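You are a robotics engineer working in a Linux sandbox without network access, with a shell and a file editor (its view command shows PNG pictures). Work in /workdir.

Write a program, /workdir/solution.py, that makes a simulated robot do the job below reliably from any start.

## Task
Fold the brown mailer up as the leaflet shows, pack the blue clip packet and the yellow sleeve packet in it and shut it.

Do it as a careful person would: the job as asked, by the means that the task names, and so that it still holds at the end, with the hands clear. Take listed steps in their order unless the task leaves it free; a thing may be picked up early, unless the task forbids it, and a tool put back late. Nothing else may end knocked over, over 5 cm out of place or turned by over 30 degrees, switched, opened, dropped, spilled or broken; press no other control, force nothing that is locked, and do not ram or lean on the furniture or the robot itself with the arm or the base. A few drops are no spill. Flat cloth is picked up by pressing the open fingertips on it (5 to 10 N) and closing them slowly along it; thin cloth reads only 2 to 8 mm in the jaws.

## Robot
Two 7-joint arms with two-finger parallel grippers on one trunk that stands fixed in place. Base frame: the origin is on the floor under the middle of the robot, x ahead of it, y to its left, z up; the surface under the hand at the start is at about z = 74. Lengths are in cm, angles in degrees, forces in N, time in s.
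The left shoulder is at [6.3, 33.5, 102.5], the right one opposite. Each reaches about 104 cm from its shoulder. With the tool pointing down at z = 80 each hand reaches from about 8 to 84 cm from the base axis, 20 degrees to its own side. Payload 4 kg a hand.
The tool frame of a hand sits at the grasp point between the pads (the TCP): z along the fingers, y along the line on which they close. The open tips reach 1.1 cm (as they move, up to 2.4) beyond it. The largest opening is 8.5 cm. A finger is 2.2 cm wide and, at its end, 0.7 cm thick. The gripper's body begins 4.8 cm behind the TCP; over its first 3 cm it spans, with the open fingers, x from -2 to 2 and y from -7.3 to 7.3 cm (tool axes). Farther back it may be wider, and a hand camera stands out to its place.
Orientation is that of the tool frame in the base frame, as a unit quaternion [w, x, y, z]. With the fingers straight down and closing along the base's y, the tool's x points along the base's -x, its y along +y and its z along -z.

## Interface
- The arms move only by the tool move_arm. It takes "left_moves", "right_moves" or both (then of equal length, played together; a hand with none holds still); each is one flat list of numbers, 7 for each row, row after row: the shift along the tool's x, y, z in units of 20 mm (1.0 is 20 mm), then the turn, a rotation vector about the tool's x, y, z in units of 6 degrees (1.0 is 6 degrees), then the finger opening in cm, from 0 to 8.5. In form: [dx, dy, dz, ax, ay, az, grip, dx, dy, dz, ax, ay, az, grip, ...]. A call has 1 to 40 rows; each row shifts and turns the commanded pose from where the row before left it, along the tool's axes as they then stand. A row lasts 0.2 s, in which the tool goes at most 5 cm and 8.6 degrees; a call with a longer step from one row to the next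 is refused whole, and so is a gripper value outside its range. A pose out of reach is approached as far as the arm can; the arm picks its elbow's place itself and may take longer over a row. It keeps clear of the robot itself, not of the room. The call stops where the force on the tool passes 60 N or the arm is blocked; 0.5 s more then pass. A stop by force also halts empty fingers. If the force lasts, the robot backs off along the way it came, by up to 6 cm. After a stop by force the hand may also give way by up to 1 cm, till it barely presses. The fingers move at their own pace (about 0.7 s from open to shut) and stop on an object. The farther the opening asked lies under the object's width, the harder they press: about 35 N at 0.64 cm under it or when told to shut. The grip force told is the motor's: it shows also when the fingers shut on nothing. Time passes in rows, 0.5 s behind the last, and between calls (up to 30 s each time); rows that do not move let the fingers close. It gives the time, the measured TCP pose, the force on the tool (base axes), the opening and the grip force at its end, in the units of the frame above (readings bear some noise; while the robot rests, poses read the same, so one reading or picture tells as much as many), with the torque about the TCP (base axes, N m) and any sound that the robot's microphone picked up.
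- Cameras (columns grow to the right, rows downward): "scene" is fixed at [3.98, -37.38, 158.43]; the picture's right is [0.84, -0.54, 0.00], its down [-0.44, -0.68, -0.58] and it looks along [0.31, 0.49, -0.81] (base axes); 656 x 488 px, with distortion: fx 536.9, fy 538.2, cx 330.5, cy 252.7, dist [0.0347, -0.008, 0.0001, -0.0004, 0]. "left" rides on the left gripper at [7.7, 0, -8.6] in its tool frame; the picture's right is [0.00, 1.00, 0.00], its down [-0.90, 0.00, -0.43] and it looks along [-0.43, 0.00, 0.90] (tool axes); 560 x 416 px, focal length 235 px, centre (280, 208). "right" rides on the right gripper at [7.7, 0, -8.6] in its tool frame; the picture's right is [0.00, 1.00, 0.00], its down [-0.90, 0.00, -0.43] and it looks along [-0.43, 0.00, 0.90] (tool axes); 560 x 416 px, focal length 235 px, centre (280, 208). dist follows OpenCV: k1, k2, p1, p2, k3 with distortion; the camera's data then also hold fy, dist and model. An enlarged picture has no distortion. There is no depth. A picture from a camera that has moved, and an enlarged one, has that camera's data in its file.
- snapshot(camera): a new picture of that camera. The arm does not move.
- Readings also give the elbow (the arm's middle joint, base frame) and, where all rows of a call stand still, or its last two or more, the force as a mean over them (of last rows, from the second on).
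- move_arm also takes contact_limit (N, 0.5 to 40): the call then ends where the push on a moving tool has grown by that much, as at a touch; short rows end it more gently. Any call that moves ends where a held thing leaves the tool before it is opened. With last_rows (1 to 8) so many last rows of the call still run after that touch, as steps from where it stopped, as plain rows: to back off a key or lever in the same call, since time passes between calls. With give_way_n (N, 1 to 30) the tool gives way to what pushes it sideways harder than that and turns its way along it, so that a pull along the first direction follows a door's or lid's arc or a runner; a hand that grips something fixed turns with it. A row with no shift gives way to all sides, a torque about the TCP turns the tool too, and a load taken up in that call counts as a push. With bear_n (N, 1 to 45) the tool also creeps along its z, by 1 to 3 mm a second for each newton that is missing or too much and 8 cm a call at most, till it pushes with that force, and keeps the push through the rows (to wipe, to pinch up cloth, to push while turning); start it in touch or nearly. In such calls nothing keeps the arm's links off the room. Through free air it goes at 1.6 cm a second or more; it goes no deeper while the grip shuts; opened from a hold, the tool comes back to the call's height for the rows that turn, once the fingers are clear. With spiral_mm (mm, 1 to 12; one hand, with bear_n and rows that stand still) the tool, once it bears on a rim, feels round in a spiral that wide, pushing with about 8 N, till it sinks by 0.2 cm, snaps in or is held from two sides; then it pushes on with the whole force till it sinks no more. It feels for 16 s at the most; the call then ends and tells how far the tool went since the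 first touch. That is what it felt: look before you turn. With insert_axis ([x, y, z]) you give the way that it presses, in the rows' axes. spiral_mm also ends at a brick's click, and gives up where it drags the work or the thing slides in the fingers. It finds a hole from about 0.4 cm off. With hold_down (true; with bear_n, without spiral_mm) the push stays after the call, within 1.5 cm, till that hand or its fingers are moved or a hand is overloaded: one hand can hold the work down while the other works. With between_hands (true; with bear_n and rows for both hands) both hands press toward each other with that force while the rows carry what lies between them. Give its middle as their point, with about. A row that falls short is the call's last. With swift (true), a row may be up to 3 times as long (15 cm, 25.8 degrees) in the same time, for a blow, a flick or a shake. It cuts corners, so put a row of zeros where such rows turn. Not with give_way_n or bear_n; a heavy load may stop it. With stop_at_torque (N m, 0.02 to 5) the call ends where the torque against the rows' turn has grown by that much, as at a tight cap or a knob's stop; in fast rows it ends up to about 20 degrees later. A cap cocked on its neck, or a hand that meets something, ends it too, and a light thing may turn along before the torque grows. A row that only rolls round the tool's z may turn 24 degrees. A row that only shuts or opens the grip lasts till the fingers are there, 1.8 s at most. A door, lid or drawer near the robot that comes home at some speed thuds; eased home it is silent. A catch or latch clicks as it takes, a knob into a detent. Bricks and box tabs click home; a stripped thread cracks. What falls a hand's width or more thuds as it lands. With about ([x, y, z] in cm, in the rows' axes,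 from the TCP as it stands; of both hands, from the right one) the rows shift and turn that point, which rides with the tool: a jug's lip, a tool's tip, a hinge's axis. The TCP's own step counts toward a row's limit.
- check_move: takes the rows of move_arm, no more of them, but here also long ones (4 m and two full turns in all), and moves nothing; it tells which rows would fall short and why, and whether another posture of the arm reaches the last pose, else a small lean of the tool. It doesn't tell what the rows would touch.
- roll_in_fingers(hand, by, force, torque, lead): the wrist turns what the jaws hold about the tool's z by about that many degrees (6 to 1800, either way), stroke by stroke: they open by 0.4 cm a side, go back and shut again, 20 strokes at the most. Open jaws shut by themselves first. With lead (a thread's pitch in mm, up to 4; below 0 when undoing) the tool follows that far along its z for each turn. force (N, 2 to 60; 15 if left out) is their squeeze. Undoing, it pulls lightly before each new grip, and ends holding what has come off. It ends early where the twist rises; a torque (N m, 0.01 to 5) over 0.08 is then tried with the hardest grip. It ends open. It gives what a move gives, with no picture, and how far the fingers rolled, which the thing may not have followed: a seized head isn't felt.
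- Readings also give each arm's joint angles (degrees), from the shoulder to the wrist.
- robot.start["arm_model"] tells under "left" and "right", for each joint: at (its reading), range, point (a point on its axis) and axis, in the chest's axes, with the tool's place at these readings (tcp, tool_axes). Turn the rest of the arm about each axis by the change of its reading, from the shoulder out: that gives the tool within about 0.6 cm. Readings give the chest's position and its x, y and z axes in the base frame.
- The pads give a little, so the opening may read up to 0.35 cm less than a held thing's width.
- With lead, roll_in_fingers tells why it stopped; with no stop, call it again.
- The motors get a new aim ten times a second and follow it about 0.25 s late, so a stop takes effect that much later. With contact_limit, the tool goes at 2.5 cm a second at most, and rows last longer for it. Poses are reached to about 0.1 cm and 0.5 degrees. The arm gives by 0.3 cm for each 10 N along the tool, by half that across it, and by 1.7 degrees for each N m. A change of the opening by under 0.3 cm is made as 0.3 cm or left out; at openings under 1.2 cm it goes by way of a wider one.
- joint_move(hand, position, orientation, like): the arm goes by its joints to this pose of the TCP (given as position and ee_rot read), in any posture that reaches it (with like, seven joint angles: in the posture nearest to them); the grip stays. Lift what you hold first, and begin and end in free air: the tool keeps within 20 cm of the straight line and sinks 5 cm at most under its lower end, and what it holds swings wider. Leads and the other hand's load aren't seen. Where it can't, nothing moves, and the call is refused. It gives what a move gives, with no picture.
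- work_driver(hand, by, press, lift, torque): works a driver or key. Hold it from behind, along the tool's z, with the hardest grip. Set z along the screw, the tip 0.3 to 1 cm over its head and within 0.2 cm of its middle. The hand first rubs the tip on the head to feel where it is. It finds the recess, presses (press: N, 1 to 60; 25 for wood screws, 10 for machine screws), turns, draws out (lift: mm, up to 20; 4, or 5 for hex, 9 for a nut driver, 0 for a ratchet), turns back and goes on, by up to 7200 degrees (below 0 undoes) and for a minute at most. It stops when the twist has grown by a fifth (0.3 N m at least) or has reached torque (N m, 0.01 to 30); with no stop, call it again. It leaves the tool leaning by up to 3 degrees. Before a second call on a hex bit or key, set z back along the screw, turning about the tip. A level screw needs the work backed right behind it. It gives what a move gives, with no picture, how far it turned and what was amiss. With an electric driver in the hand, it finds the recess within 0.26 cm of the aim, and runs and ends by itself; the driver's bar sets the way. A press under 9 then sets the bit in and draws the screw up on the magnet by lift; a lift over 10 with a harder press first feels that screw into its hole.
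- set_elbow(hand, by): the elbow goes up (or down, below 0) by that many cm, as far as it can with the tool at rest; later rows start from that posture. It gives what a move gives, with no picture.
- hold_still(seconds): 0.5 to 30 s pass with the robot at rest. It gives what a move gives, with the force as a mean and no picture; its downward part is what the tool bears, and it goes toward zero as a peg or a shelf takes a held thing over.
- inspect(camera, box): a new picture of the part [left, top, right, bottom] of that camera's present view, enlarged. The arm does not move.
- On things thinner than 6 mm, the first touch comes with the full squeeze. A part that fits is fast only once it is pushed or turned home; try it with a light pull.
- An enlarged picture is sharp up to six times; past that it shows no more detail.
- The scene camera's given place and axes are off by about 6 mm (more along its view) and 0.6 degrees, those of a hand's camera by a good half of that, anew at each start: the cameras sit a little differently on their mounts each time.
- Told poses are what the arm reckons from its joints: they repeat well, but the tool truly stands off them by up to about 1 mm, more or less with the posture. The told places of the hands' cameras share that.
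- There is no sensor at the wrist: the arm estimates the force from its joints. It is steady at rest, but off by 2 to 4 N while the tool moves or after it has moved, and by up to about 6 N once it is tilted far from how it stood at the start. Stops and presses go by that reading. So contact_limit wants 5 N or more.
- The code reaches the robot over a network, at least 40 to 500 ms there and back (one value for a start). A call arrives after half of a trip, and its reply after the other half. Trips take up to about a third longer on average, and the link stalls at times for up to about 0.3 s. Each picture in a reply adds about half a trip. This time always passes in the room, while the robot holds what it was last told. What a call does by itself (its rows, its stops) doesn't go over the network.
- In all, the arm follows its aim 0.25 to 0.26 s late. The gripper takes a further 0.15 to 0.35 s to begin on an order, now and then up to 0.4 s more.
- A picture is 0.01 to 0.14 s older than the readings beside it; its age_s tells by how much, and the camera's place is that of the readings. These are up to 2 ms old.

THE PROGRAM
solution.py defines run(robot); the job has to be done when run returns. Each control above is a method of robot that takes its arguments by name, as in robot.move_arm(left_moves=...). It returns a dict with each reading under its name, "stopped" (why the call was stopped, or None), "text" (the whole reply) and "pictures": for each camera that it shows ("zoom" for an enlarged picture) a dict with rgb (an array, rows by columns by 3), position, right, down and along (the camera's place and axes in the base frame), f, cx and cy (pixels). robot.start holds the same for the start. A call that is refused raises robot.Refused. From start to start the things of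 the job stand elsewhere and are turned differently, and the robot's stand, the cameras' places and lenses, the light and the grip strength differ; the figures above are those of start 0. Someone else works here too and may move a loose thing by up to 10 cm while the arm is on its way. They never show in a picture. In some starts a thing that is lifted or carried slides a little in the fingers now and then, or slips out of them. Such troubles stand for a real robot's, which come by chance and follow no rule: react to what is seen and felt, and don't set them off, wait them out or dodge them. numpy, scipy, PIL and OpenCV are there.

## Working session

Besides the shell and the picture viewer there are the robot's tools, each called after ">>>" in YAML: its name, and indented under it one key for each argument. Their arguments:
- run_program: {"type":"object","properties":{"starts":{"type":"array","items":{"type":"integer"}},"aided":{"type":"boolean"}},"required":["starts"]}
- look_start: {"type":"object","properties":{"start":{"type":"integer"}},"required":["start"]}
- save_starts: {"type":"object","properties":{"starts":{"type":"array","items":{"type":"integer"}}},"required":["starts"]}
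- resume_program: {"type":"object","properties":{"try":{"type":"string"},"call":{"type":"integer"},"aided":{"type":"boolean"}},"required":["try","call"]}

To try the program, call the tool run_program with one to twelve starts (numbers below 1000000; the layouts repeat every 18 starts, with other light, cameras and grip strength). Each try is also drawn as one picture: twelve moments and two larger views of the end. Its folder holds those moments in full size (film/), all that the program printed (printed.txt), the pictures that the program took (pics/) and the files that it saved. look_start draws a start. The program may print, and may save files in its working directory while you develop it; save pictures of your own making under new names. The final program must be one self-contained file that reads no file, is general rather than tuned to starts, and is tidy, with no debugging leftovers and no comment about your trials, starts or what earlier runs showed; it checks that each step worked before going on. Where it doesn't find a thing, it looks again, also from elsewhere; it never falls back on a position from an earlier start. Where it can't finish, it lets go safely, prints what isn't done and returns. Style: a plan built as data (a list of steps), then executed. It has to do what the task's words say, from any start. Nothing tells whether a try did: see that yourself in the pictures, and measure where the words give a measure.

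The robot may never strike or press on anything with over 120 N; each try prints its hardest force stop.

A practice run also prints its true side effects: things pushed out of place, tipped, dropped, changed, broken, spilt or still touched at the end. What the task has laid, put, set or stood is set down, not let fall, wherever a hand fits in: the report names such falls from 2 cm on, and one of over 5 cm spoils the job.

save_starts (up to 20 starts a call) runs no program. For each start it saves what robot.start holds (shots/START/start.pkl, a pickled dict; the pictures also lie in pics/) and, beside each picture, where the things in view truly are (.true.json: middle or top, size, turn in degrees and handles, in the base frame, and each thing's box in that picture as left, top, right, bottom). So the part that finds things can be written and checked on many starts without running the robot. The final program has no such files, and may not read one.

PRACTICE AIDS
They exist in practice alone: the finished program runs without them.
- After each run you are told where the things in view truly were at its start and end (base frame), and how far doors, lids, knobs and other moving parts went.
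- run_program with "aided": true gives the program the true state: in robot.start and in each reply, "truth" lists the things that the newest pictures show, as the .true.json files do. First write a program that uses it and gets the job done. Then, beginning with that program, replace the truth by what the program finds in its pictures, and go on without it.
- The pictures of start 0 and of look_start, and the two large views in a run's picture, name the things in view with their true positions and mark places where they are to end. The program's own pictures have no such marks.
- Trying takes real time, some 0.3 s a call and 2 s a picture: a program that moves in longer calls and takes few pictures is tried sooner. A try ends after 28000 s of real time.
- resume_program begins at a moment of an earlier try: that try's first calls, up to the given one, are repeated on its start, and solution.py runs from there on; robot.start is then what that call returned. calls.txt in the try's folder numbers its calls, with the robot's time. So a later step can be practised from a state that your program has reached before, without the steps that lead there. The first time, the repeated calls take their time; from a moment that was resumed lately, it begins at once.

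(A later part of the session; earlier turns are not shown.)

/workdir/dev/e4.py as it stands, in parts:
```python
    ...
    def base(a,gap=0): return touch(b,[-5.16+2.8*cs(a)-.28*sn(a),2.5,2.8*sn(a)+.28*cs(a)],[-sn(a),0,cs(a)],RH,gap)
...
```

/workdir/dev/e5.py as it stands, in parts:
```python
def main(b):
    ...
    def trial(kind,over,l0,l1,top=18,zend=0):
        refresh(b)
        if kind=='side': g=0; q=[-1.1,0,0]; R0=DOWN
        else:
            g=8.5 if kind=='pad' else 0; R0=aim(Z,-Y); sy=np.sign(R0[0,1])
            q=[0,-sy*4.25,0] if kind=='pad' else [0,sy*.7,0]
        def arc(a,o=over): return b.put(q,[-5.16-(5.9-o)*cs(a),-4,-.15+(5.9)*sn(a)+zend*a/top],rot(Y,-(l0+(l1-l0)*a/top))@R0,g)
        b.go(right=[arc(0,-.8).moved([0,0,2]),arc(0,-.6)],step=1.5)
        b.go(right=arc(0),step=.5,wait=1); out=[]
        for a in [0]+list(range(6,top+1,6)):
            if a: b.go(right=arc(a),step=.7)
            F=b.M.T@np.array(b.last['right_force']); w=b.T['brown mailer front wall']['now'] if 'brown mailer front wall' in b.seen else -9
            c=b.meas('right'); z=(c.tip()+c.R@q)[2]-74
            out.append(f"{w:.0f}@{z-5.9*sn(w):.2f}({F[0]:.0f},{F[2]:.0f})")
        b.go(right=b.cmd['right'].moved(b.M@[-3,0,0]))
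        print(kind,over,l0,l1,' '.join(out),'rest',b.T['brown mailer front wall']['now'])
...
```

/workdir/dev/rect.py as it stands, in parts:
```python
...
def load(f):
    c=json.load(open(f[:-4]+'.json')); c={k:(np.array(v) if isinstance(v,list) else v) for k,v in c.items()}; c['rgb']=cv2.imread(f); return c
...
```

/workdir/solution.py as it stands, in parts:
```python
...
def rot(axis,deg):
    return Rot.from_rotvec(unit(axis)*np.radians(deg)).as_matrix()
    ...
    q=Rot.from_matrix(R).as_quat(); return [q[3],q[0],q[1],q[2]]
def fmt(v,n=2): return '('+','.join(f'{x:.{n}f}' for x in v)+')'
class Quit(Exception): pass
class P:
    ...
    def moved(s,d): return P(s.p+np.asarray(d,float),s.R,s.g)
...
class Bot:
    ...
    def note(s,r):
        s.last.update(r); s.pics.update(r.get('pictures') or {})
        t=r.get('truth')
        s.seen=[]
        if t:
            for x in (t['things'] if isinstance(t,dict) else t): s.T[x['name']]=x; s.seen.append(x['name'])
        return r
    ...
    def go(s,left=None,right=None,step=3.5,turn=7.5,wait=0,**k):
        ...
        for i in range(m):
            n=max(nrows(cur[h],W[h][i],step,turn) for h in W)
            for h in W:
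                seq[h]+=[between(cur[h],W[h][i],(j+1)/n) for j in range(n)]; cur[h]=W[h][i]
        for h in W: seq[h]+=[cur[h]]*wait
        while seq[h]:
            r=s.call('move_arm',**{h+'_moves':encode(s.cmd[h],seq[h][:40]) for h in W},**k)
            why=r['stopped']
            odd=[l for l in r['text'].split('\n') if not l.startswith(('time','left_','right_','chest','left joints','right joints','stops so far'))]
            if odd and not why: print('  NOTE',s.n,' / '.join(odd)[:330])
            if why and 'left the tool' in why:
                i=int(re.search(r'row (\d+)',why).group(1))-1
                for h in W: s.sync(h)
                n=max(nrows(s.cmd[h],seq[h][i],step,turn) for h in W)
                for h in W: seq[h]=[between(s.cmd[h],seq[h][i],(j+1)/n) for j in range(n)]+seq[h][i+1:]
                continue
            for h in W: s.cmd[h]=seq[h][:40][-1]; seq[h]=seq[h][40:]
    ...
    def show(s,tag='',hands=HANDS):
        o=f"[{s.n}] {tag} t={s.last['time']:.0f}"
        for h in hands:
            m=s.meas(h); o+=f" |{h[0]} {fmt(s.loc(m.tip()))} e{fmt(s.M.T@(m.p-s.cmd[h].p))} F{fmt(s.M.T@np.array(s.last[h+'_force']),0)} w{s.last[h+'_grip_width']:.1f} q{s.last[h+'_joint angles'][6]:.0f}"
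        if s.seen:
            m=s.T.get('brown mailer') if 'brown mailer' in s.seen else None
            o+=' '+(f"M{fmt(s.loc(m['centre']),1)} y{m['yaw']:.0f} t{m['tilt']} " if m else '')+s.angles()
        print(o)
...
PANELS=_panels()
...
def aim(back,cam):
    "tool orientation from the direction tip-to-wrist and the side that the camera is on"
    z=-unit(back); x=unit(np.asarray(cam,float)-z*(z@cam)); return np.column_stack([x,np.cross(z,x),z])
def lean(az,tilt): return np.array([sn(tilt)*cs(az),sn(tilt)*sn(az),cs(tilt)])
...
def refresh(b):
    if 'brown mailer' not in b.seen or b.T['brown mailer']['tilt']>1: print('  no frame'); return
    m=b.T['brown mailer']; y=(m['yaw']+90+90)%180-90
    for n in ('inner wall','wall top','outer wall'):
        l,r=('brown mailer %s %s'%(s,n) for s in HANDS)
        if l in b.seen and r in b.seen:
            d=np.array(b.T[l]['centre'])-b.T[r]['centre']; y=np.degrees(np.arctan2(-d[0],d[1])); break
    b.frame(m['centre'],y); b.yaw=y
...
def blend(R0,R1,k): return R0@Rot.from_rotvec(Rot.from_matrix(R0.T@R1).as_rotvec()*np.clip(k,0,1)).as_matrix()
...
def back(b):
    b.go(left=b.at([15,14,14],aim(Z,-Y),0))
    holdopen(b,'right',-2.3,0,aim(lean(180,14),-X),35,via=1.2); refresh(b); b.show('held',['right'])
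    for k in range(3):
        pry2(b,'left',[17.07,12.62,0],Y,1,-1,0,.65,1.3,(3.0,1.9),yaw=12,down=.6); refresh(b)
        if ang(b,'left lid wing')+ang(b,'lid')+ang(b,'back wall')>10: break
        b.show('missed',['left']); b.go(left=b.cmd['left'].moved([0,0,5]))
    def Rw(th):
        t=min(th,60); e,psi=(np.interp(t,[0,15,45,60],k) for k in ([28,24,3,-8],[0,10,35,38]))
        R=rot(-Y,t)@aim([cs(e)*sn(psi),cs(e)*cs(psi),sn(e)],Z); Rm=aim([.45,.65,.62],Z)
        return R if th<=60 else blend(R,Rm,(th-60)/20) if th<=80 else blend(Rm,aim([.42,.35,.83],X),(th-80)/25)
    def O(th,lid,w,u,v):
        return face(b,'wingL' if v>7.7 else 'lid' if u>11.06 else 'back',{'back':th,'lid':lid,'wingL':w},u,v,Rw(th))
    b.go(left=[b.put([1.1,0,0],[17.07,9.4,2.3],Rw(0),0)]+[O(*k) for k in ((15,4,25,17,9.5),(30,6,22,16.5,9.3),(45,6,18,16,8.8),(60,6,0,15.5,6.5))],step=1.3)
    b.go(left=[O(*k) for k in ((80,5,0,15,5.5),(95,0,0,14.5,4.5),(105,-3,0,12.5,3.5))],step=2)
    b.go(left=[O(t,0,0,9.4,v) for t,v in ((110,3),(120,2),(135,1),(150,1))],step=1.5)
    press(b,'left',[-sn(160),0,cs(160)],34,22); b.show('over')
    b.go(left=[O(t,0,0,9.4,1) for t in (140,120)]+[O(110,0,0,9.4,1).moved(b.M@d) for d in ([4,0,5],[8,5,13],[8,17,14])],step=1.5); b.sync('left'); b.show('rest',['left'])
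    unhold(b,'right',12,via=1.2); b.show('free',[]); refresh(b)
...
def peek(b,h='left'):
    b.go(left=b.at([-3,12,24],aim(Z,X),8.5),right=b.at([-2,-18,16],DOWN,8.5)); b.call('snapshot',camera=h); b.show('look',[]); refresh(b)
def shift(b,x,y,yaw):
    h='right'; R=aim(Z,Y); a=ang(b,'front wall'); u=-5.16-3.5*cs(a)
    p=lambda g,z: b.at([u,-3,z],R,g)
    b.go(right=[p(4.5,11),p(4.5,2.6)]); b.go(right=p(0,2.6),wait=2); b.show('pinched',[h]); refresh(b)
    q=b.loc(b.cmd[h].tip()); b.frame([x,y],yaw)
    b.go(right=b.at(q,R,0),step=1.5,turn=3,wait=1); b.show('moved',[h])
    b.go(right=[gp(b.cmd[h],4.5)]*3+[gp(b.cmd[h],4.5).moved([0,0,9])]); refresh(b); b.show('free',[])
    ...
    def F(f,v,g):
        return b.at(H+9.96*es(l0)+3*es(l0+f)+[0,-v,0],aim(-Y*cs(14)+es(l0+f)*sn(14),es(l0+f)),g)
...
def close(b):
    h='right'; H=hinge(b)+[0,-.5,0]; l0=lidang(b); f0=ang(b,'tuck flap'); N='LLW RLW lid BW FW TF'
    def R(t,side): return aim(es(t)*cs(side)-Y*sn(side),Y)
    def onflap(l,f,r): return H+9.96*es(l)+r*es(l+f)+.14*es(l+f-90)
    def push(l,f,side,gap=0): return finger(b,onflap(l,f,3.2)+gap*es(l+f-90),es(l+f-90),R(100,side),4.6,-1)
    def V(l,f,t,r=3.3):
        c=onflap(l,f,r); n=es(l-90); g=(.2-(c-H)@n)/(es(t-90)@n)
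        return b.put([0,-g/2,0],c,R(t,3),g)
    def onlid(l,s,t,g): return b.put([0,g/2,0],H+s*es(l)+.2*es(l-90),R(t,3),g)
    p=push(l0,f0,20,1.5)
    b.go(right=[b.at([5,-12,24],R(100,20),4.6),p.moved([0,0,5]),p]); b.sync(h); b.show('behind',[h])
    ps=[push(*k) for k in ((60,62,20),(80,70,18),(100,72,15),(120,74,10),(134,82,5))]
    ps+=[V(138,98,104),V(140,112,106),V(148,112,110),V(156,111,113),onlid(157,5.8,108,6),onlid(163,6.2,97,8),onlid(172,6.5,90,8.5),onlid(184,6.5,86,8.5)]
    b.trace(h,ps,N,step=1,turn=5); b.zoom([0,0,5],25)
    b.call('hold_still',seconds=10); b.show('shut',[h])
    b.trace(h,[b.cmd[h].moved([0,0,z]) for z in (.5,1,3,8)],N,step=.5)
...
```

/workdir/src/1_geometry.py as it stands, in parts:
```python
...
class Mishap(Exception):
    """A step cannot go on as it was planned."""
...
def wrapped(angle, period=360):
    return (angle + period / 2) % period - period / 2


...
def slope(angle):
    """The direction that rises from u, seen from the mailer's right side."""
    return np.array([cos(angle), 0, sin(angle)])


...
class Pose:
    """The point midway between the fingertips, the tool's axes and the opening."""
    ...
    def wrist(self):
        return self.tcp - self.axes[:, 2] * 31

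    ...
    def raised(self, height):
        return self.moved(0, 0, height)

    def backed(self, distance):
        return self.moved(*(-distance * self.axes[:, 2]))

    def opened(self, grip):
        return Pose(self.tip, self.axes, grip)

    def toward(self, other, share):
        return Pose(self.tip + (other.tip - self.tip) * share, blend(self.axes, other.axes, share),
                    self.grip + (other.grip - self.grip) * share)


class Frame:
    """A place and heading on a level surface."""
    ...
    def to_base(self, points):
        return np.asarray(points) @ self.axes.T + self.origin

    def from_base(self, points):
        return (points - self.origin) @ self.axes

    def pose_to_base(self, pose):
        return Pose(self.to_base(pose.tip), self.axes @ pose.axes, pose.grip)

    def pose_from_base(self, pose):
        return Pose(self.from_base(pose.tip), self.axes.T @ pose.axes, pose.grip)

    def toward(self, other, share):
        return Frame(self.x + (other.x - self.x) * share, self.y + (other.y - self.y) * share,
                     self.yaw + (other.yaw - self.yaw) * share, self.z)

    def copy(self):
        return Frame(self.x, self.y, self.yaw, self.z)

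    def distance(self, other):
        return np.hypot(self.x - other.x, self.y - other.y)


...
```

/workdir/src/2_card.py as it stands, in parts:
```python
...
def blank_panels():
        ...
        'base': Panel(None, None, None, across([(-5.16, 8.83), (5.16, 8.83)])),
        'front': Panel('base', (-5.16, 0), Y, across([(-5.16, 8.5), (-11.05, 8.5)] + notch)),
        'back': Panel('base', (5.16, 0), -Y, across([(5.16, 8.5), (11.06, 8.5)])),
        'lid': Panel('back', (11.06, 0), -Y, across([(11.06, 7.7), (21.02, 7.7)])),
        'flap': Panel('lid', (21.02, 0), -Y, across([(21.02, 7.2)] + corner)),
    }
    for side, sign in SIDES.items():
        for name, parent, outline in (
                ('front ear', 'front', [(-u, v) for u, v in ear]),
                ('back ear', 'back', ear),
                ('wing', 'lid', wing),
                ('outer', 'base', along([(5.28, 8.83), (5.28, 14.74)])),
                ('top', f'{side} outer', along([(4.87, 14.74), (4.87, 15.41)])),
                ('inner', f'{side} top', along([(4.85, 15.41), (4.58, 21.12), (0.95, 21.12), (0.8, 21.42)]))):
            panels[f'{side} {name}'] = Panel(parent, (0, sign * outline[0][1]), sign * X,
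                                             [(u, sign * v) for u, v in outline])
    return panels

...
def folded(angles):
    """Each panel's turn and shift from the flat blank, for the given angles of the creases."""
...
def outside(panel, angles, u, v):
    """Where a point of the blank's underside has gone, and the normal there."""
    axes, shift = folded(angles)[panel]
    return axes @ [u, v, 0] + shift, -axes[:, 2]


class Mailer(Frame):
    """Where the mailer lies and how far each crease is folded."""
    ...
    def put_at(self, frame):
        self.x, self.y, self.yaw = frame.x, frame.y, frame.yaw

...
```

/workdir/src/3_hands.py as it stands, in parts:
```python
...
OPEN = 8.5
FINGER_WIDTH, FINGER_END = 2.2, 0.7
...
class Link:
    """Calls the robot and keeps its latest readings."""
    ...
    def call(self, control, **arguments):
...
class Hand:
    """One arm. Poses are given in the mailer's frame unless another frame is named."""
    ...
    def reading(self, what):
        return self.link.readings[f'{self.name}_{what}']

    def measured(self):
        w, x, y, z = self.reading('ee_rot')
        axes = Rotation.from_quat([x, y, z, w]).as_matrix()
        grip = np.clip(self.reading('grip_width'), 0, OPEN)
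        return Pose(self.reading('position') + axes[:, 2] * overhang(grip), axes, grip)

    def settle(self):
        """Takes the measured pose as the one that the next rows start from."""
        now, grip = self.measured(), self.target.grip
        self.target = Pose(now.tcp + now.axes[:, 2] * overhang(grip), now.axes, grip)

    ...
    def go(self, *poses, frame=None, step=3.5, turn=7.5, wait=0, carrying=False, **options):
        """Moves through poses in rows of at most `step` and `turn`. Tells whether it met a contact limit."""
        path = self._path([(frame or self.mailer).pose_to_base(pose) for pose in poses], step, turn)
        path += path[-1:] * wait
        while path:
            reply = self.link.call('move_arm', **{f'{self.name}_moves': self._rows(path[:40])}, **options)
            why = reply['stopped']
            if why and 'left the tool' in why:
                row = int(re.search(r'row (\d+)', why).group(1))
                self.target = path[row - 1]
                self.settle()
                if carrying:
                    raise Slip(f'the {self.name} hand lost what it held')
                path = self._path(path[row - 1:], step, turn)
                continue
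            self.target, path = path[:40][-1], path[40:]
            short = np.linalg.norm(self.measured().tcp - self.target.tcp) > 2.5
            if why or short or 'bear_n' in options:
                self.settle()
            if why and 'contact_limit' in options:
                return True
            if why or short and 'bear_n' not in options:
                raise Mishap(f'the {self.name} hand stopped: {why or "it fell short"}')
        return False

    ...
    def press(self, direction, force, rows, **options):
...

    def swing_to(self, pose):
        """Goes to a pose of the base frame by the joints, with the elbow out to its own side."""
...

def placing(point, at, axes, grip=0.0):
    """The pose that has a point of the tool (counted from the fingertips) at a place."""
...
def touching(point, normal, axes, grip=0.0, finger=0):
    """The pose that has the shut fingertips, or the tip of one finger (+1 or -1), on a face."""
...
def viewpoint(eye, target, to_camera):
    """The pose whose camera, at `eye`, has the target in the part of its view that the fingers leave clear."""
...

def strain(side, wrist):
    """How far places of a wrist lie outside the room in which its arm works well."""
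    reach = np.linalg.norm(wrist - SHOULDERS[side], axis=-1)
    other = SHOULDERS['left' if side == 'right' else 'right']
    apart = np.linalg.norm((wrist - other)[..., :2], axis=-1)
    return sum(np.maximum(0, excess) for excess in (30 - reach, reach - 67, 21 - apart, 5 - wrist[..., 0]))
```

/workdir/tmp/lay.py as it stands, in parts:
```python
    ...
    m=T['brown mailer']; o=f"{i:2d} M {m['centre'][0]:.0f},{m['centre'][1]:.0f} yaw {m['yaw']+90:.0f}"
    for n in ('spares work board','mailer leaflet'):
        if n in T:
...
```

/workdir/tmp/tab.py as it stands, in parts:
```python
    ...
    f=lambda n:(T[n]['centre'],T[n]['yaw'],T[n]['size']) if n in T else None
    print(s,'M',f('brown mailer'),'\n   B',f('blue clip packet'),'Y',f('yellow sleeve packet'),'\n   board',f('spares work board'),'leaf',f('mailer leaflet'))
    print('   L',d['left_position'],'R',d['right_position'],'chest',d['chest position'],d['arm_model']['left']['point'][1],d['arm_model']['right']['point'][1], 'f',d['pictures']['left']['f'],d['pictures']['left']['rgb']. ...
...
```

```bash
cd /workdir && cat > src/5_place.py <<'E'


# ---------------------------------------------------------------------------------------------------
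# Where on the table to work

Room = namedtuple('Room', 'footprint depth wrists')


def rim(outlines):
    """Points along closed outlines, a few cm apart."""
    points = []
    for outline in outlines:
        for first, second in zip(outline, outline[1:] + outline[:1]):
            count = int(np.hypot(*np.subtract(second, first)) / 2.5) + 1
            points += list(np.linspace(first, second, count, endpoint=False))
    return np.column_stack([points, np.zeros(len(points))])


def rectangle(u, v):
    return [(u, v), (-u, v), (-u, -v), (u, -v)]


def on_both_sides(wrists):
    return {side: np.array(wrists) * [1, sign, 1] for side, sign in SIDES.items()}


FLAT = rim([panel.outline for panel in PANELS.values()])

# For each stage: the table that it covers, its extent along u, and the far places of the wrists.
ROOM_FOR_WALLS = Room(FLAT, (-11.0, 26.3), {
    'left': np.array([(6, 0, 33), (17, 13, 33), (17, 40, 18), (24, 36, 22)]),
    'right': np.array([(-10, 0, 33), (-24, 0, 32)])})
ROOM_FOR_SIDES = Room(rim([rectangle(5.3, 24)]), (-8.0, 17.0), on_both_sides(
    [(-13.5, 39, 19), (13.5, 39, 19), (0, 8, 40), (0, 42, 28)]))
ROOM_FOR_LID = Room(rim([rectangle(7, 12)]), (-8.0, 18.0), {
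    'left': np.array([(13, 40, 19), (0, 18, 38)]),
    'right': np.array([(13, -40, 19), (0, -2, 48)])})


class Site:
    """The free table: the strip between its edge and the leaflet that the flat blank took up, less the board."""

    def __init__(self):
        self.near, self.far = np.inf, -np.inf
        self.board = None

    def include(self, blank):
        x = blank.to_base(FLAT)[:, 0]
        self.near, self.far = min(self.near, x.min()), max(self.far, x.max())

    def gap_to_board(self, points):
        beyond = np.abs(self.board.from_base(points)[:, :2]) - [BOARD.length / 2, BOARD.width / 2]
        return (np.linalg.norm(np.maximum(beyond, 0), axis=1) + np.minimum(beyond.max(1), 0)).min()

    def hindrance(self, room, frame, margin=0.0):
        """By how many cm in all the room falls short if the mailer lies at this place."""
        front, back = frame.to_base([(u, 0, 0) for u in room.depth])[:, 0]
        total = 3 * max(0, 0.5 + margin - self.gap_to_board(frame.to_base(room.footprint)))
        total += 2 * max(0, self.near + margin / 4 - front) + 2 * max(0, back - self.far + margin / 4)
        for side, wrists in room.wrists.items():
            wrists = frame.to_base(wrists)
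            total += strain(side, wrists, margin).max() + max(0, wrists[:, 0].max() + margin - self.far - 2)
        return total

    def best_place(self, room, now):
        def cost(frame):
            return (self.hindrance(room, frame, margin=2.0) + 0.02 * frame.distance(now)
                    + 0.03 * abs(frame.yaw - 6))

        places = [Frame(x, y, yaw) for x in np.arange(self.near + 8, self.far - 14, 1.5)
                  for y in np.arange(6, 32, 2.0) for yaw in range(-6, 27, 4)]
        return min(places, key=cost)

    def suits(self, room, now):
        here = self.hindrance(room, now)
        return here < 0.5 or here < self.hindrance(room, self.best_place(room, now)) + 1.5

    def route(self, room, now, goal):
        """Places on the way to the goal, bowed to the left as far as it takes to pass the board."""
        shares = np.linspace(0, 1, 9)[1:]
        ends = min(self.gap_to_board(frame.to_base(room.footprint)) for frame in (now, goal))
        for bow in range(8):
            route = [now.toward(goal, share) for share in shares]
            for frame, share in zip(route, shares):
                frame.y += bow * sin(180 * share)
            if min(self.gap_to_board(frame.to_base(room.footprint)) for frame in route) > min(ends, 1) - 0.3:
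                break
        return route
E
python3 - <<'E'
import re
p='/workdir/src/3_hands.py'; s=open(p).read()
s=s.replace("def strain(side, wrist):","def strain(side, wrist, margin=0.0):")
s=s.replace("""    return sum(np.maximum(0, excess) for excess in (30 - reach, reach - 67, 21 - apart, 5 - wrist[..., 0]))""","""    return sum(np.maximum(0, excess + margin)
               for excess in (29 - reach, reach - 68, 21 - apart, 5 - wrist[..., 0]))""")
open(p,'w').write(s)
E
cat > src/6_job.py <<'E'


# ---------------------------------------------------------------------------------------------------
# The job's state, and the moves that several steps share

class Job:
    def __init__(self, robot):
        self.link = Link(robot)
        self.mailer = Mailer()
        self.hands = {side: Hand(self.link, side, self.mailer) for side in SIDES}
        self.left, self.right = self.hands['left'], self.hands['right']
        self.eyes = Eyes(self.link, self.hands, self.mailer)
        self.site = Site()
        self.packets = {}
        self.achieved = set()

    def other(self, hand):
        return self.right if hand is self.left else self.left

    def lookout(self, hand):
        """The pose in the base frame, above and beside the mailer, from which a hand's camera watches it."""
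        frame = Frame(self.mailer.x, self.mailer.y, np.clip(self.mailer.yaw, -5, 15))
        poses = [frame.pose_to_base(viewpoint((5 * hand.sign - 1 + du, (21 + dv) * hand.sign, 36), (3, 0, 5),
                                              hand.sign * X))
                 for du, dv in ((0, 0), (-5, 0), (5, 0), (-10, 0), (-10, 4))]
        return min(poses, key=lambda pose: strain(hand.name, pose.wrist))

    def rest(self, *hands):
        for hand in hands:
            hand.go(self.lookout(hand), frame=BASE, wait=1)
            hand.settle()

    def withdraw(self):
        """Lets go of the card and takes both hands back the way they point, the one that bears less first."""
        for hand in sorted(self.hands.values(), key=lambda hand: hand.reading('force')[2]):
            try:
                hand.settle()
                if hand.pose.tip[2] < 22:
                    if hand.reading('grip_width') > 0.15:
                        hand.go(hand.pose.opened(min(OPEN, hand.reading('grip_width') + 1.5)), wait=2)
                    clear = hand.pose.backed(10)
                    hand.go(clear, clear.raised(max(0, 22 - clear.tip[2])), step=2)
                    hand.settle()
                self.rest(hand)
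            except Mishap as mishap:
                print(f'While drawing back: {mishap}')

    def confirm(self, hand):
        """Looks with a hand's camera; the mailer has to be about where the step took it to be."""
        before = self.mailer.copy()
        self.eyes.track([hand])
        if self.mailer.distance(before) > 1.5 or abs(self.mailer.yaw - before.yaw) > 5:
            raise Mishap('the mailer has moved')


def pin(job, hand, u, v, axes, force, grip=OPEN, swerve=0.0):
    """Presses a flat panel to the table and keeps it pressed. `swerve` keeps the way down clear of a wall."""
    pose = touching(np.array([u, v, CARD + 0.3]), Z, axes).opened(grip)
    hand.go(pose.moved(swerve, 0, 9), pose.moved(swerve, 0, 0.3), pose)
    hand.press(-Z, force, 2, hold_down=True)
    job.confirm(job.other(hand))


def unpin(job, hand, swerve=0.0):
    hand.go(hand.pose.raised(2.2), wait=1)
    hand.settle()
    hand.go(hand.pose.moved(swerve, 0, 0), hand.pose.moved(swerve, 0, 11))
    job.rest(hand)


def pry(hand, edge, outward, lead, axes, grip, rise, depth, end, yaw=8, tilt=45, dig=0.35):
    """Gets a fingertip under the free edge of a flat panel.

    One finger runs into the edge and lifts it by friction; the hand then swings the other one under it.
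    `lead` is +1 if the first finger is the left one, seen from the panel. `end` is how far in and how
    high the tips finish.
    """
    along = np.cross(Z, outward) * lead
    half = grip / 2 + FINGER_END
    first = np.array([-np.sign(axes[:, 0] @ outward) * FINGER_WIDTH / 2, np.sign(axes[:, 1] @ along) * half, 0])
    second = first * [1, -1, 1]
    roll = np.degrees(np.arcsin((rise - 0.15) / (2 * half)))

    def turned(swing, rolled, leaned):
        return rot(np.cross(Z, outward), leaned) @ rot(Z, swing * lead) @ rot(outward, rolled * lead) @ axes

    def by_first(inward, height, rolled):
        return placing(first, edge - outward * inward + Z * height + along * half, turned(yaw, rolled, 0), grip)

    def by_second(inward, height, rolled, leaned, swing=-yaw):
        return placing(second, edge - outward * inward + Z * height - along * half * cos(roll),
                       turned(swing, rolled, leaned), grip)

    hand.go(by_first(-0.9, 6, 0), by_first(-0.9, 1.5, 0), wait=1)
    hand.settle()
    hand.go(by_first(-0.9, 0.4, 0), by_first(-0.7, -dig, 0), step=1)
    hand.go(by_first(depth, -dig, 0), by_first(depth, -dig, 0), by_first(depth, rise * 0.4, roll * 0.4),
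            by_first(depth + 0.1, rise, roll), step=0.6, turn=5)
    hand.go(by_second(depth + 0.1, 0.15, roll, 0), turn=5)
    hand.go(by_second(depth + 0.3, 0.85, roll / 2, tilt / 3), by_second(depth * 0.6 + 0.9, 1.45, 0, tilt * 2 / 3),
            step=0.6, turn=4)
    hand.go(by_second(*end, 0, tilt, 0), step=0.8, turn=5)
E
cat > src/7_steps.py <<'E'


# ---------------------------------------------------------------------------------------------------
# The steps

def find_blank(job):
    job.eyes.search()
    for hand in job.hands.values():
        hand.swing_to(job.lookout(hand))
    job.rest(job.left, job.right)
    job.eyes.track(job.hands.values())
    job.site.include(job.mailer)
    job.achieved.add('blank')


def find_board(job):
    job.site.board, job.packets = job.eyes.survey_board()
    job.rest(job.right)
    job.achieved.add('board')


def slide_blank(job):
    """Drags the flat blank by two fingertips on its right inner wall."""
    hand, mailer = job.right, job.mailer
    job.site.include(mailer)
    route = job.site.route(ROOM_FOR_WALLS, mailer, job.site.best_place(ROOM_FOR_WALLS, mailer))
    pose = Pose((0, -18.2, CARD), aim(Z, Y), 6.8)
    hand.go(pose.raised(7), pose.raised(0.3))
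    hand.press(-Z, 12, 2)
    pose = hand.pose
    hand.go(*[frame.pose_to_base(pose) for frame in route], frame=BASE, step=1.2, turn=3, bear_n=12)
    mailer.put_at(route[-1])
    hand.go(hand.pose.raised(8))
    job.rest(hand, job.left)


def calibrate(job):
    job.eyes.calibrate(job.rest)
    job.achieved.add('cameras')


def raise_front(job):
    """The crease springs back by nearly half, so the wall is folded almost flat onto the base."""
    hand, mailer = job.right, job.mailer
    pin(job, job.left, 2.9, 0, aim(lean(0, 6), X), 33)
    tilt = next((t for t in (45, 40, 35, 30)
                 if not strain('right', mailer.to_base([-8.5, 0, 2.6] + 33.4 * lean(180, t)))), 28)

    def behind(angle):
        axes = aim(lean(180, min(tilt, np.interp(angle, (90, 150), (42, 28)))), -X)
        return touching(*outside('front', {'front': angle}, -9.7, 0), axes).opened(6)

    if mailer.angles['front'] < 50:
        pry(hand, np.array([-11.05, 0, 0]), -X, -1, aim(Z, -X), 6, 1.1, 1.3, (2.6, 2.6), tilt=tilt)
    else:
        hand.go(behind(45).raised(10), behind(45))
    hand.go(*map(behind, (60, 75, 90, 105, 120, 135, 145, 155)), step=1.5)
    hand.press(slope(-70), 24, 12)
    hand.go(*map(behind, (150, 140, 120, 100, 80, 70)), behind(70).raised(10), step=1.5)
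    hand.settle()
    mailer.angles['front'] = 88
    job.rest(hand)
    unpin(job, job.left)


def raise_back(job):
    """Lifts the lid by its left wing, walks down to the back wall and folds that almost flat."""
    hand, mailer = job.left, job.mailer

    def axes_at(angle):
        if angle > 80:
            return blend(aim([0.45, 0.65, 0.62], Z), aim([0.42, 0.35, 0.83], X), min(1, (angle - 80) / 25))
        if angle > 60:
            return blend(axes_at(60), aim([0.45, 0.65, 0.62], Z), (angle - 60) / 20)
        rise, swing = (np.interp(angle, (0, 15, 45, 60), values) for values in ((28, 24, 3, -8), (0, 10, 35, 38)))
        return rot(-Y, angle) @ aim(lean(90 - swing, 90 - rise), Z)

    def behind(back, lid, wing, u, v):
        panel = 'left wing' if v > 7.7 else 'lid' if u > 11.06 else 'back'
        return touching(*outside(panel, {'back': back, 'lid': lid, 'left wing': wing}, u, v), axes_at(back))

    pin(job, job.right, -2.3, 0, aim(lean(180, 14), -X), 35, swerve=1.2)
    if mailer.angles['back'] < 50:
        pry(hand, np.array([17.07, 12.62, 0]), Y, 1, aim(Z, -Y), 0, 0.65, 1.3, (3.0, 1.9), yaw=12, dig=0.6)
        hand.go(placing(X * FINGER_WIDTH / 2, np.array([17.07, 9.4, 2.3]), axes_at(0)),
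                behind(15, 4, 25, 17, 9.5), behind(30, 6, 22, 16.5, 9.3), behind(45, 6, 18, 16, 8.8),
                behind(60, 6, 0, 15.5, 6.5), step=1.3)
    else:
        hand.go(behind(50, -10, 0, 15.5, 18).raised(12), behind(50, -10, 0, 15.5, 18), behind(50, -10, 0, 15.5, 6.5))
    hand.go(behind(80, 5, 0, 15, 5.5), behind(95, 0, 0, 14.5, 4.5), behind(105, -3, 0, 12.5, 3.5), step=2)
    hand.go(*[behind(angle, 0, 0, 9.4, v) for angle, v in ((110, 3), (120, 2), (135, 1), (150, 1))], step=1.5)
    hand.press(slope(-110), 34, 28)
    last = behind(110, 0, 0, 9.4, 1)
    hand.go(behind(140, 0, 0, 9.4, 1), behind(120, 0, 0, 9.4, 1), last.moved(4, 0, 5), last.moved(8, 5, 13),
            last.moved(8, 17, 14), step=1.5)
    hand.settle()
    mailer.angles.update(back=88, lid=-30)
    job.rest(hand)
    unpin(job, job.right, swerve=1.2)


def move_mailer(job, room):
    """Slides the mailer along by its front wall."""
    hand, mailer = job.right, job.mailer
    route = job.site.route(room, mailer, job.site.best_place(room, mailer))
    pose = Pose((-5.16 - 3.5 * cos(mailer.angles['front']), -3, 2.6), aim(Z, Y), 4.5)
    hand.go(pose.raised(9), pose)
    hand.go(pose.opened(0), wait=2)
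    hand.go(*[frame.pose_to_base(pose.opened(0)) for frame in route], frame=BASE, step=1.5, turn=3, wait=1)
    mailer.put_at(route[-1])
    hand.go(pose, pose, pose, pose.raised(9))
    job.rest(hand, job.left)


def fold_ear(job, hand, end):
    """Folds the ear at the front (-1) or back (+1) flat against its wall."""
    side = hand.sign
    wall = 'back' if end > 0 else 'front'
    ear = f'{hand.name} {wall} ear'

    def axes_at(angle):
        return aim(lean(side * (90 + end * np.interp(angle, (0, 90, 165), (-5, 0, 15))), 58), Z)

    def behind(angle):
        along = np.array([-end * sin(angle), side * cos(angle), 0])
        normal = np.array([end * cos(angle), side * sin(angle), 0])
        return touching(np.array([end * 5.16, side * 8.48, 1.6]) + 3.6 * along + normal * CARD / 2, normal,
                        axes_at(angle))

    beside = Pose((end * 11, side * 10.6, 1.7), axes_at(0))
    hand.go(beside.moved(0, side * 7, 6), beside.moved(0, side * 5, 1.5), beside)
    hand.go(*map(behind, (*range(0, 172, 15), 172)), step=1.2, wait=2)
    job.link.call('hold_still', seconds=5)
    hand.go(*map(behind, (150, 130, 110, 90, 75)), behind(75).moved(0, side * 6, 5), step=1.5)
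    job.mailer.angles[ear] = 95


def pin_side(job, hand):
    pin(job, hand, 0, hand.sign * 15.5, aim(Z, hand.sign * X), 30)


def fold_ears(job, side):
    hand = job.hands[side]
    pin_side(job, job.other(hand))
    hand.go(Pose((0, hand.sign * 20, 12), aim(lean(hand.sign * 90, 58), Z)))
    for end, wall in ((1, 'back'), (-1, 'front')):
        if not ear_is_in(job.mailer, f'{side} {wall} ear'):
            fold_ear(job, hand, end)
    job.rest(hand)
    unpin(job, job.other(hand))


def ear_is_in(mailer, ear):
    return mailer.angles[ear] > 80


def wall_is_upright(mailer, wall):
    return 85 <= mailer.angles[wall] <= 92


def right_walls(job):
    """Pushes a wall that leans outward a little past upright, so that it springs back to the top of its range."""
    hand, mailer = job.right, job.mailer
    pin_side(job, job.left)
    hand.go(Pose((0, -20, 12), aim(lean(-90, 58), Z)))
    for end, wall in ((-1, 'front'), (1, 'back')):
        if mailer.angles[wall] < 85:
            axes = aim(lean(end * 5 - 90, 64), Z)

            def behind(angle, v):
                return touching(np.array([end * (5.3 + 3 * cos(angle)), v, 3]), end * X, axes)

            hand.go(behind(45, -17).raised(6), behind(45, -11).raised(0.5), behind(45, -7))
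            hand.go(behind(96, -7), step=0.5, wait=2)
            hand.go(behind(50, -7), behind(50, -11).raised(0.5), behind(50, -17).raised(7), step=2)
    job.rest(hand)
    unpin(job, job.left)
    job.achieved.add('walls righted')


def roll_side(job, side):
    """Raises an outer wall, rolls the inner wall over the ears and presses its tab into the slot."""
    hand = job.hands[side]
    holder, sign = job.other(hand), hand.sign

    def on_inner(outer, top, both, depth):
        angles = {f'{side} outer': outer, f'{side} top': top, f'{side} inner': both - top}
        return outside(f'{side} inner', angles, 0, sign * (15.41 + depth))

    def astride(tilt):
        return rot(Y, -8 if sign > 0 else 0) @ aim(lean(sign * 90, tilt), sign * X)

    def over(top, both, depth, tilt, grip=None):
        """One finger is on the inner wall; the other one keeps the outer wall upright."""
        point, normal = on_inner(90, top, both, depth)
        return touching(point, normal, astride(tilt), grip or (9.0 - sign * point[1]) / cos(tilt), finger=1)

    pin(job, holder, 0, -sign * 4.5, aim(lean(-sign * 90, 10), lean(90 - 20 * (sign > 0), 90)), 35, grip=0)
    hand.go(Pose((0, sign * 23, 12), aim(Z, Y), 5))
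    pry(hand, np.array([0, sign * 21.12, 0]), sign * Y, sign, aim(Z, Y), 5, 1.1, 1.4, (2.4, 2.6), tilt=40)
    lifting = aim(lean(sign * 90, 45), Y)
    hand.go(*[touching(*on_inner(angle, 8, 15, 3.9), lifting).opened(grip)
              for angle, grip in ((25, 5), (40, 5), (55, 5), (70, 0), (85, 0))],
            touching(*on_inner(90, 10, 20, 3.9), astride(45)), step=2)
    hand.go(over(24, 40, 3.9, 38, 2.5), over(40, 65, 3.9, 28, 5.2), over(55, 90, 3.9, 20, 5.2), step=1.5)
    for stage in ((65, 110, 3.7, 16), (80, 118, 2.2, 16), (94, 122, 1.0, 16), (92, 140, 1.8, 12),
                  (90, 148, 3.3, 5), (90, 152, 5, 0), (88, 162, 5, 0), (78, 170, 5, 0), (70, 178, 5, 0)):
        hand.go(over(*stage), step=0.5, wait=1)
    squeeze = hand.pose
    hand.go(squeeze.opened(0.6), wait=3)
    job.squeezed = hand.reading('grip_width')
    hand.go(squeeze.opened(1.3), wait=3)
    hand.go(squeeze.opened(3), wait=3)
    on_top = Pose((0, sign * 8.4, 6.5), astride(0))
    hand.go(squeeze.opened(3).raised(7), on_top.raised(2), wait=2)
    hand.settle()
    hand.go(on_top)
    hand.press(-Z, 30, 5)
    hand.go(hand.pose.raised(5), hand.pose.moved(0, sign * 10, 9))
    hand.settle()
    job.mailer.angles.update({f'{side} outer': 90, f'{side} top': 93, f'{side} inner': 86, 'front': 90, 'back': 90,
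                              f'{side} front ear': 90, f'{side} back ear': 90})
    job.rest(hand)
    unpin(job, holder)


def grasp_right_wall(job):
    pose = Pose((-1.55, -8.5, 2.8), aim(lean(180, 10), -X), 4.5)
    job.right.go(pose.backed(9.5), pose)
    job.right.go(pose.opened(0), wait=2)
    job.confirm(job.left)


def release_right_wall(job):
    pose = job.right.pose.opened(4.5)
    job.right.go(pose, pose, pose, pose.backed(9))
    job.rest(job.right)


def pin_left_wall(job):
    """Bears on the top of the left wall, which keeps the hand clear of the lid."""
    pose = placing(-X * FINGER_WIDTH / 2, np.array([0, 8.45, 6.35]), aim(lean(90, 16), Y), 7)
    job.left.go(pose.moved(0, 2, 7), pose.raised(1.5), wait=1)
    job.left.settle()
    job.left.go(pose.raised(0.2))
    job.left.press(-Z, 35, 2, hold_down=True)
    job.confirm(job.right)


def fold_wing(job, side):
    """One finger sweeps the wing round; both then squeeze it against the lid."""
    hand, mailer = job.hands[side], job.mailer
    sign = hand.sign
    if side == 'left':
        grasp_right_wall(job)
    else:
        pin_left_wall(job)
    hinge, rest = mailer.lid_hinge, mailer.lid_slope

    def jaws(swing, out, front, rear):
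        """`front` and `rear` are how far the fingers stand before the lid, which has swung along."""
        lid = rest + swing
        grip = max(0, front - FINGER_END - rear)
        tip = hinge + 5.2 * slope(lid) + (front - FINGER_END - grip / 2) * slope(lid + 90) + sign * (7.7 + out) * Y
        return Pose(tip, aim(sign * Y * cos(16) + slope(lid) * sin(16), slope(lid)), grip)

    behind = jaws(0, 3, -1.3, 0)
    hand.go(Pose((6, sign * 22, 15), aim(lean(sign * 90, 60), slope(rest))), behind.backed(6), behind, wait=1)
    hand.settle()
    hand.go(*[jaws(swing, 3.3 * cos(wing) + 0.4 * sin(wing), 3.3 * sin(wing) - 0.14, -1.8 - swing * 0.08)
              for wing, swing in ((0, 0), (15, 10), (30, 18), (45, 22), (60, 21), (75, 16))],
            jaws(8, 0.3, 3.4, -2.2), jaws(0, -1.4, 3.4, -1.5), jaws(0, -3.1, 3.2, -1), jaws(0, -3.2, 1.5, -0.15),
            step=0.6, turn=3, wait=2)
    job.link.call('hold_still', seconds=6)
    hand.go(jaws(0, -3.1, 3.2, -1), jaws(0, -1.4, 4.2, -1.5), jaws(0, 0.3, 4.4, -1.5), jaws(0, 2.8, 4.4, -1.5),
            jaws(0, 9, 4.4, -1.5).raised(3), step=1)
    mailer.angles[f'{side} wing'] = 102
    job.rest(hand)
    if side == 'left':
        release_right_wall(job)
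    else:
        unpin(job, job.left)


def fold_flap(job):
    """Pinches the flap from the side and rolls the wrist."""
    hand, mailer = job.right, job.mailer
    pin_left_wall(job)
    hinge, lid, now = mailer.lid_hinge, mailer.lid_slope, mailer.angles['flap']

    def on_flap(angle, out, grip):
        along = slope(lid + angle)
        return Pose(hinge + 9.96 * slope(lid) + 3 * along - out * Y, aim(along * sin(14) - Y * cos(14), along), grip)

    hand.go(Pose((6, -22, 20), aim(lean(-90, 60), slope(lid)), 4), on_flap(now, 15, 4), on_flap(now, 4.2, 4), wait=1)
    hand.settle()
    hand.go(on_flap(now, 4.2, 0), wait=2)
    hand.go(*[on_flap(angle, 4.2, 0) for angle in (30, 60, 85, 106) if angle > now], wait=2)
    hand.go(on_flap(85, 4.2, 0), on_flap(62, 4.2, 0))
    hand.go(*[on_flap(62, 4.2, 3.5)] * 3, on_flap(62, 16, 3.5))
    mailer.angles['flap'] = 52
    job.rest(hand)
    unpin(job, job.left)


def pack(job, colour):
    """Takes a packet across its width and sets it down in the middle of the tray."""
    hand, mailer, size = job.right, job.mailer, PACKETS[colour]
    for _ in range(4):
        packet = job.packets[colour]
        packet.yaw = 150 + wrapped(packet.yaw - 150, 180)
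        grasp = Pose((0, 0, 0.35), aim(Z, X), size.width + 2.6)
        hand.go(grasp.raised(8), frame=packet, wait=1)
        hand.settle()
        job.packets[colour] = job.eyes.find_packet(colour, hand, packet)
        if packet.distance(job.packets[colour]) < 1.5 and abs(wrapped(packet.yaw - job.packets[colour].yaw, 180)) < 8:
            break
    else:
        raise Mishap(f'the {colour} packet does not lie still')
    packet = job.packets[colour]
    packet.yaw = 150 + wrapped(packet.yaw - 150, 180)
    hand.go(grasp.raised(3), grasp, frame=packet, step=2)
    held = grasp.opened(size.width - 0.6)
    hand.go(held, frame=packet, wait=4)
    if abs(hand.reading('grip_width') - size.width) > 0.5:
        raise Mishap(f'the {colour} packet is not in the fingers')
    floor = CARD + sum(PACKETS[other].height for other in PACKETS if other in job.achieved)
    inside = Pose((0.1, 0, floor + 0.35), aim(Z, -X), held.grip)
    hand.go(held.raised(3), frame=packet, step=1.5, carrying=True)
    hand.go(Pose((-1, -15, 8.2), inside.axes, held.grip), Pose((0.1, 0, 8.2), inside.axes, held.grip),
            step=2.5, carrying=True)
    hand.go(inside.raised(0.8), step=1.5, carrying=True)
    hand.go(inside.raised(-0.4), step=0.4, contact_limit=6, carrying=True)
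    loose = hand.pose.opened(size.width + 1.4)
    hand.go(loose, wait=3)
    hand.go(loose.raised(11))
    job.rest(hand)
    job.achieved.add(colour)


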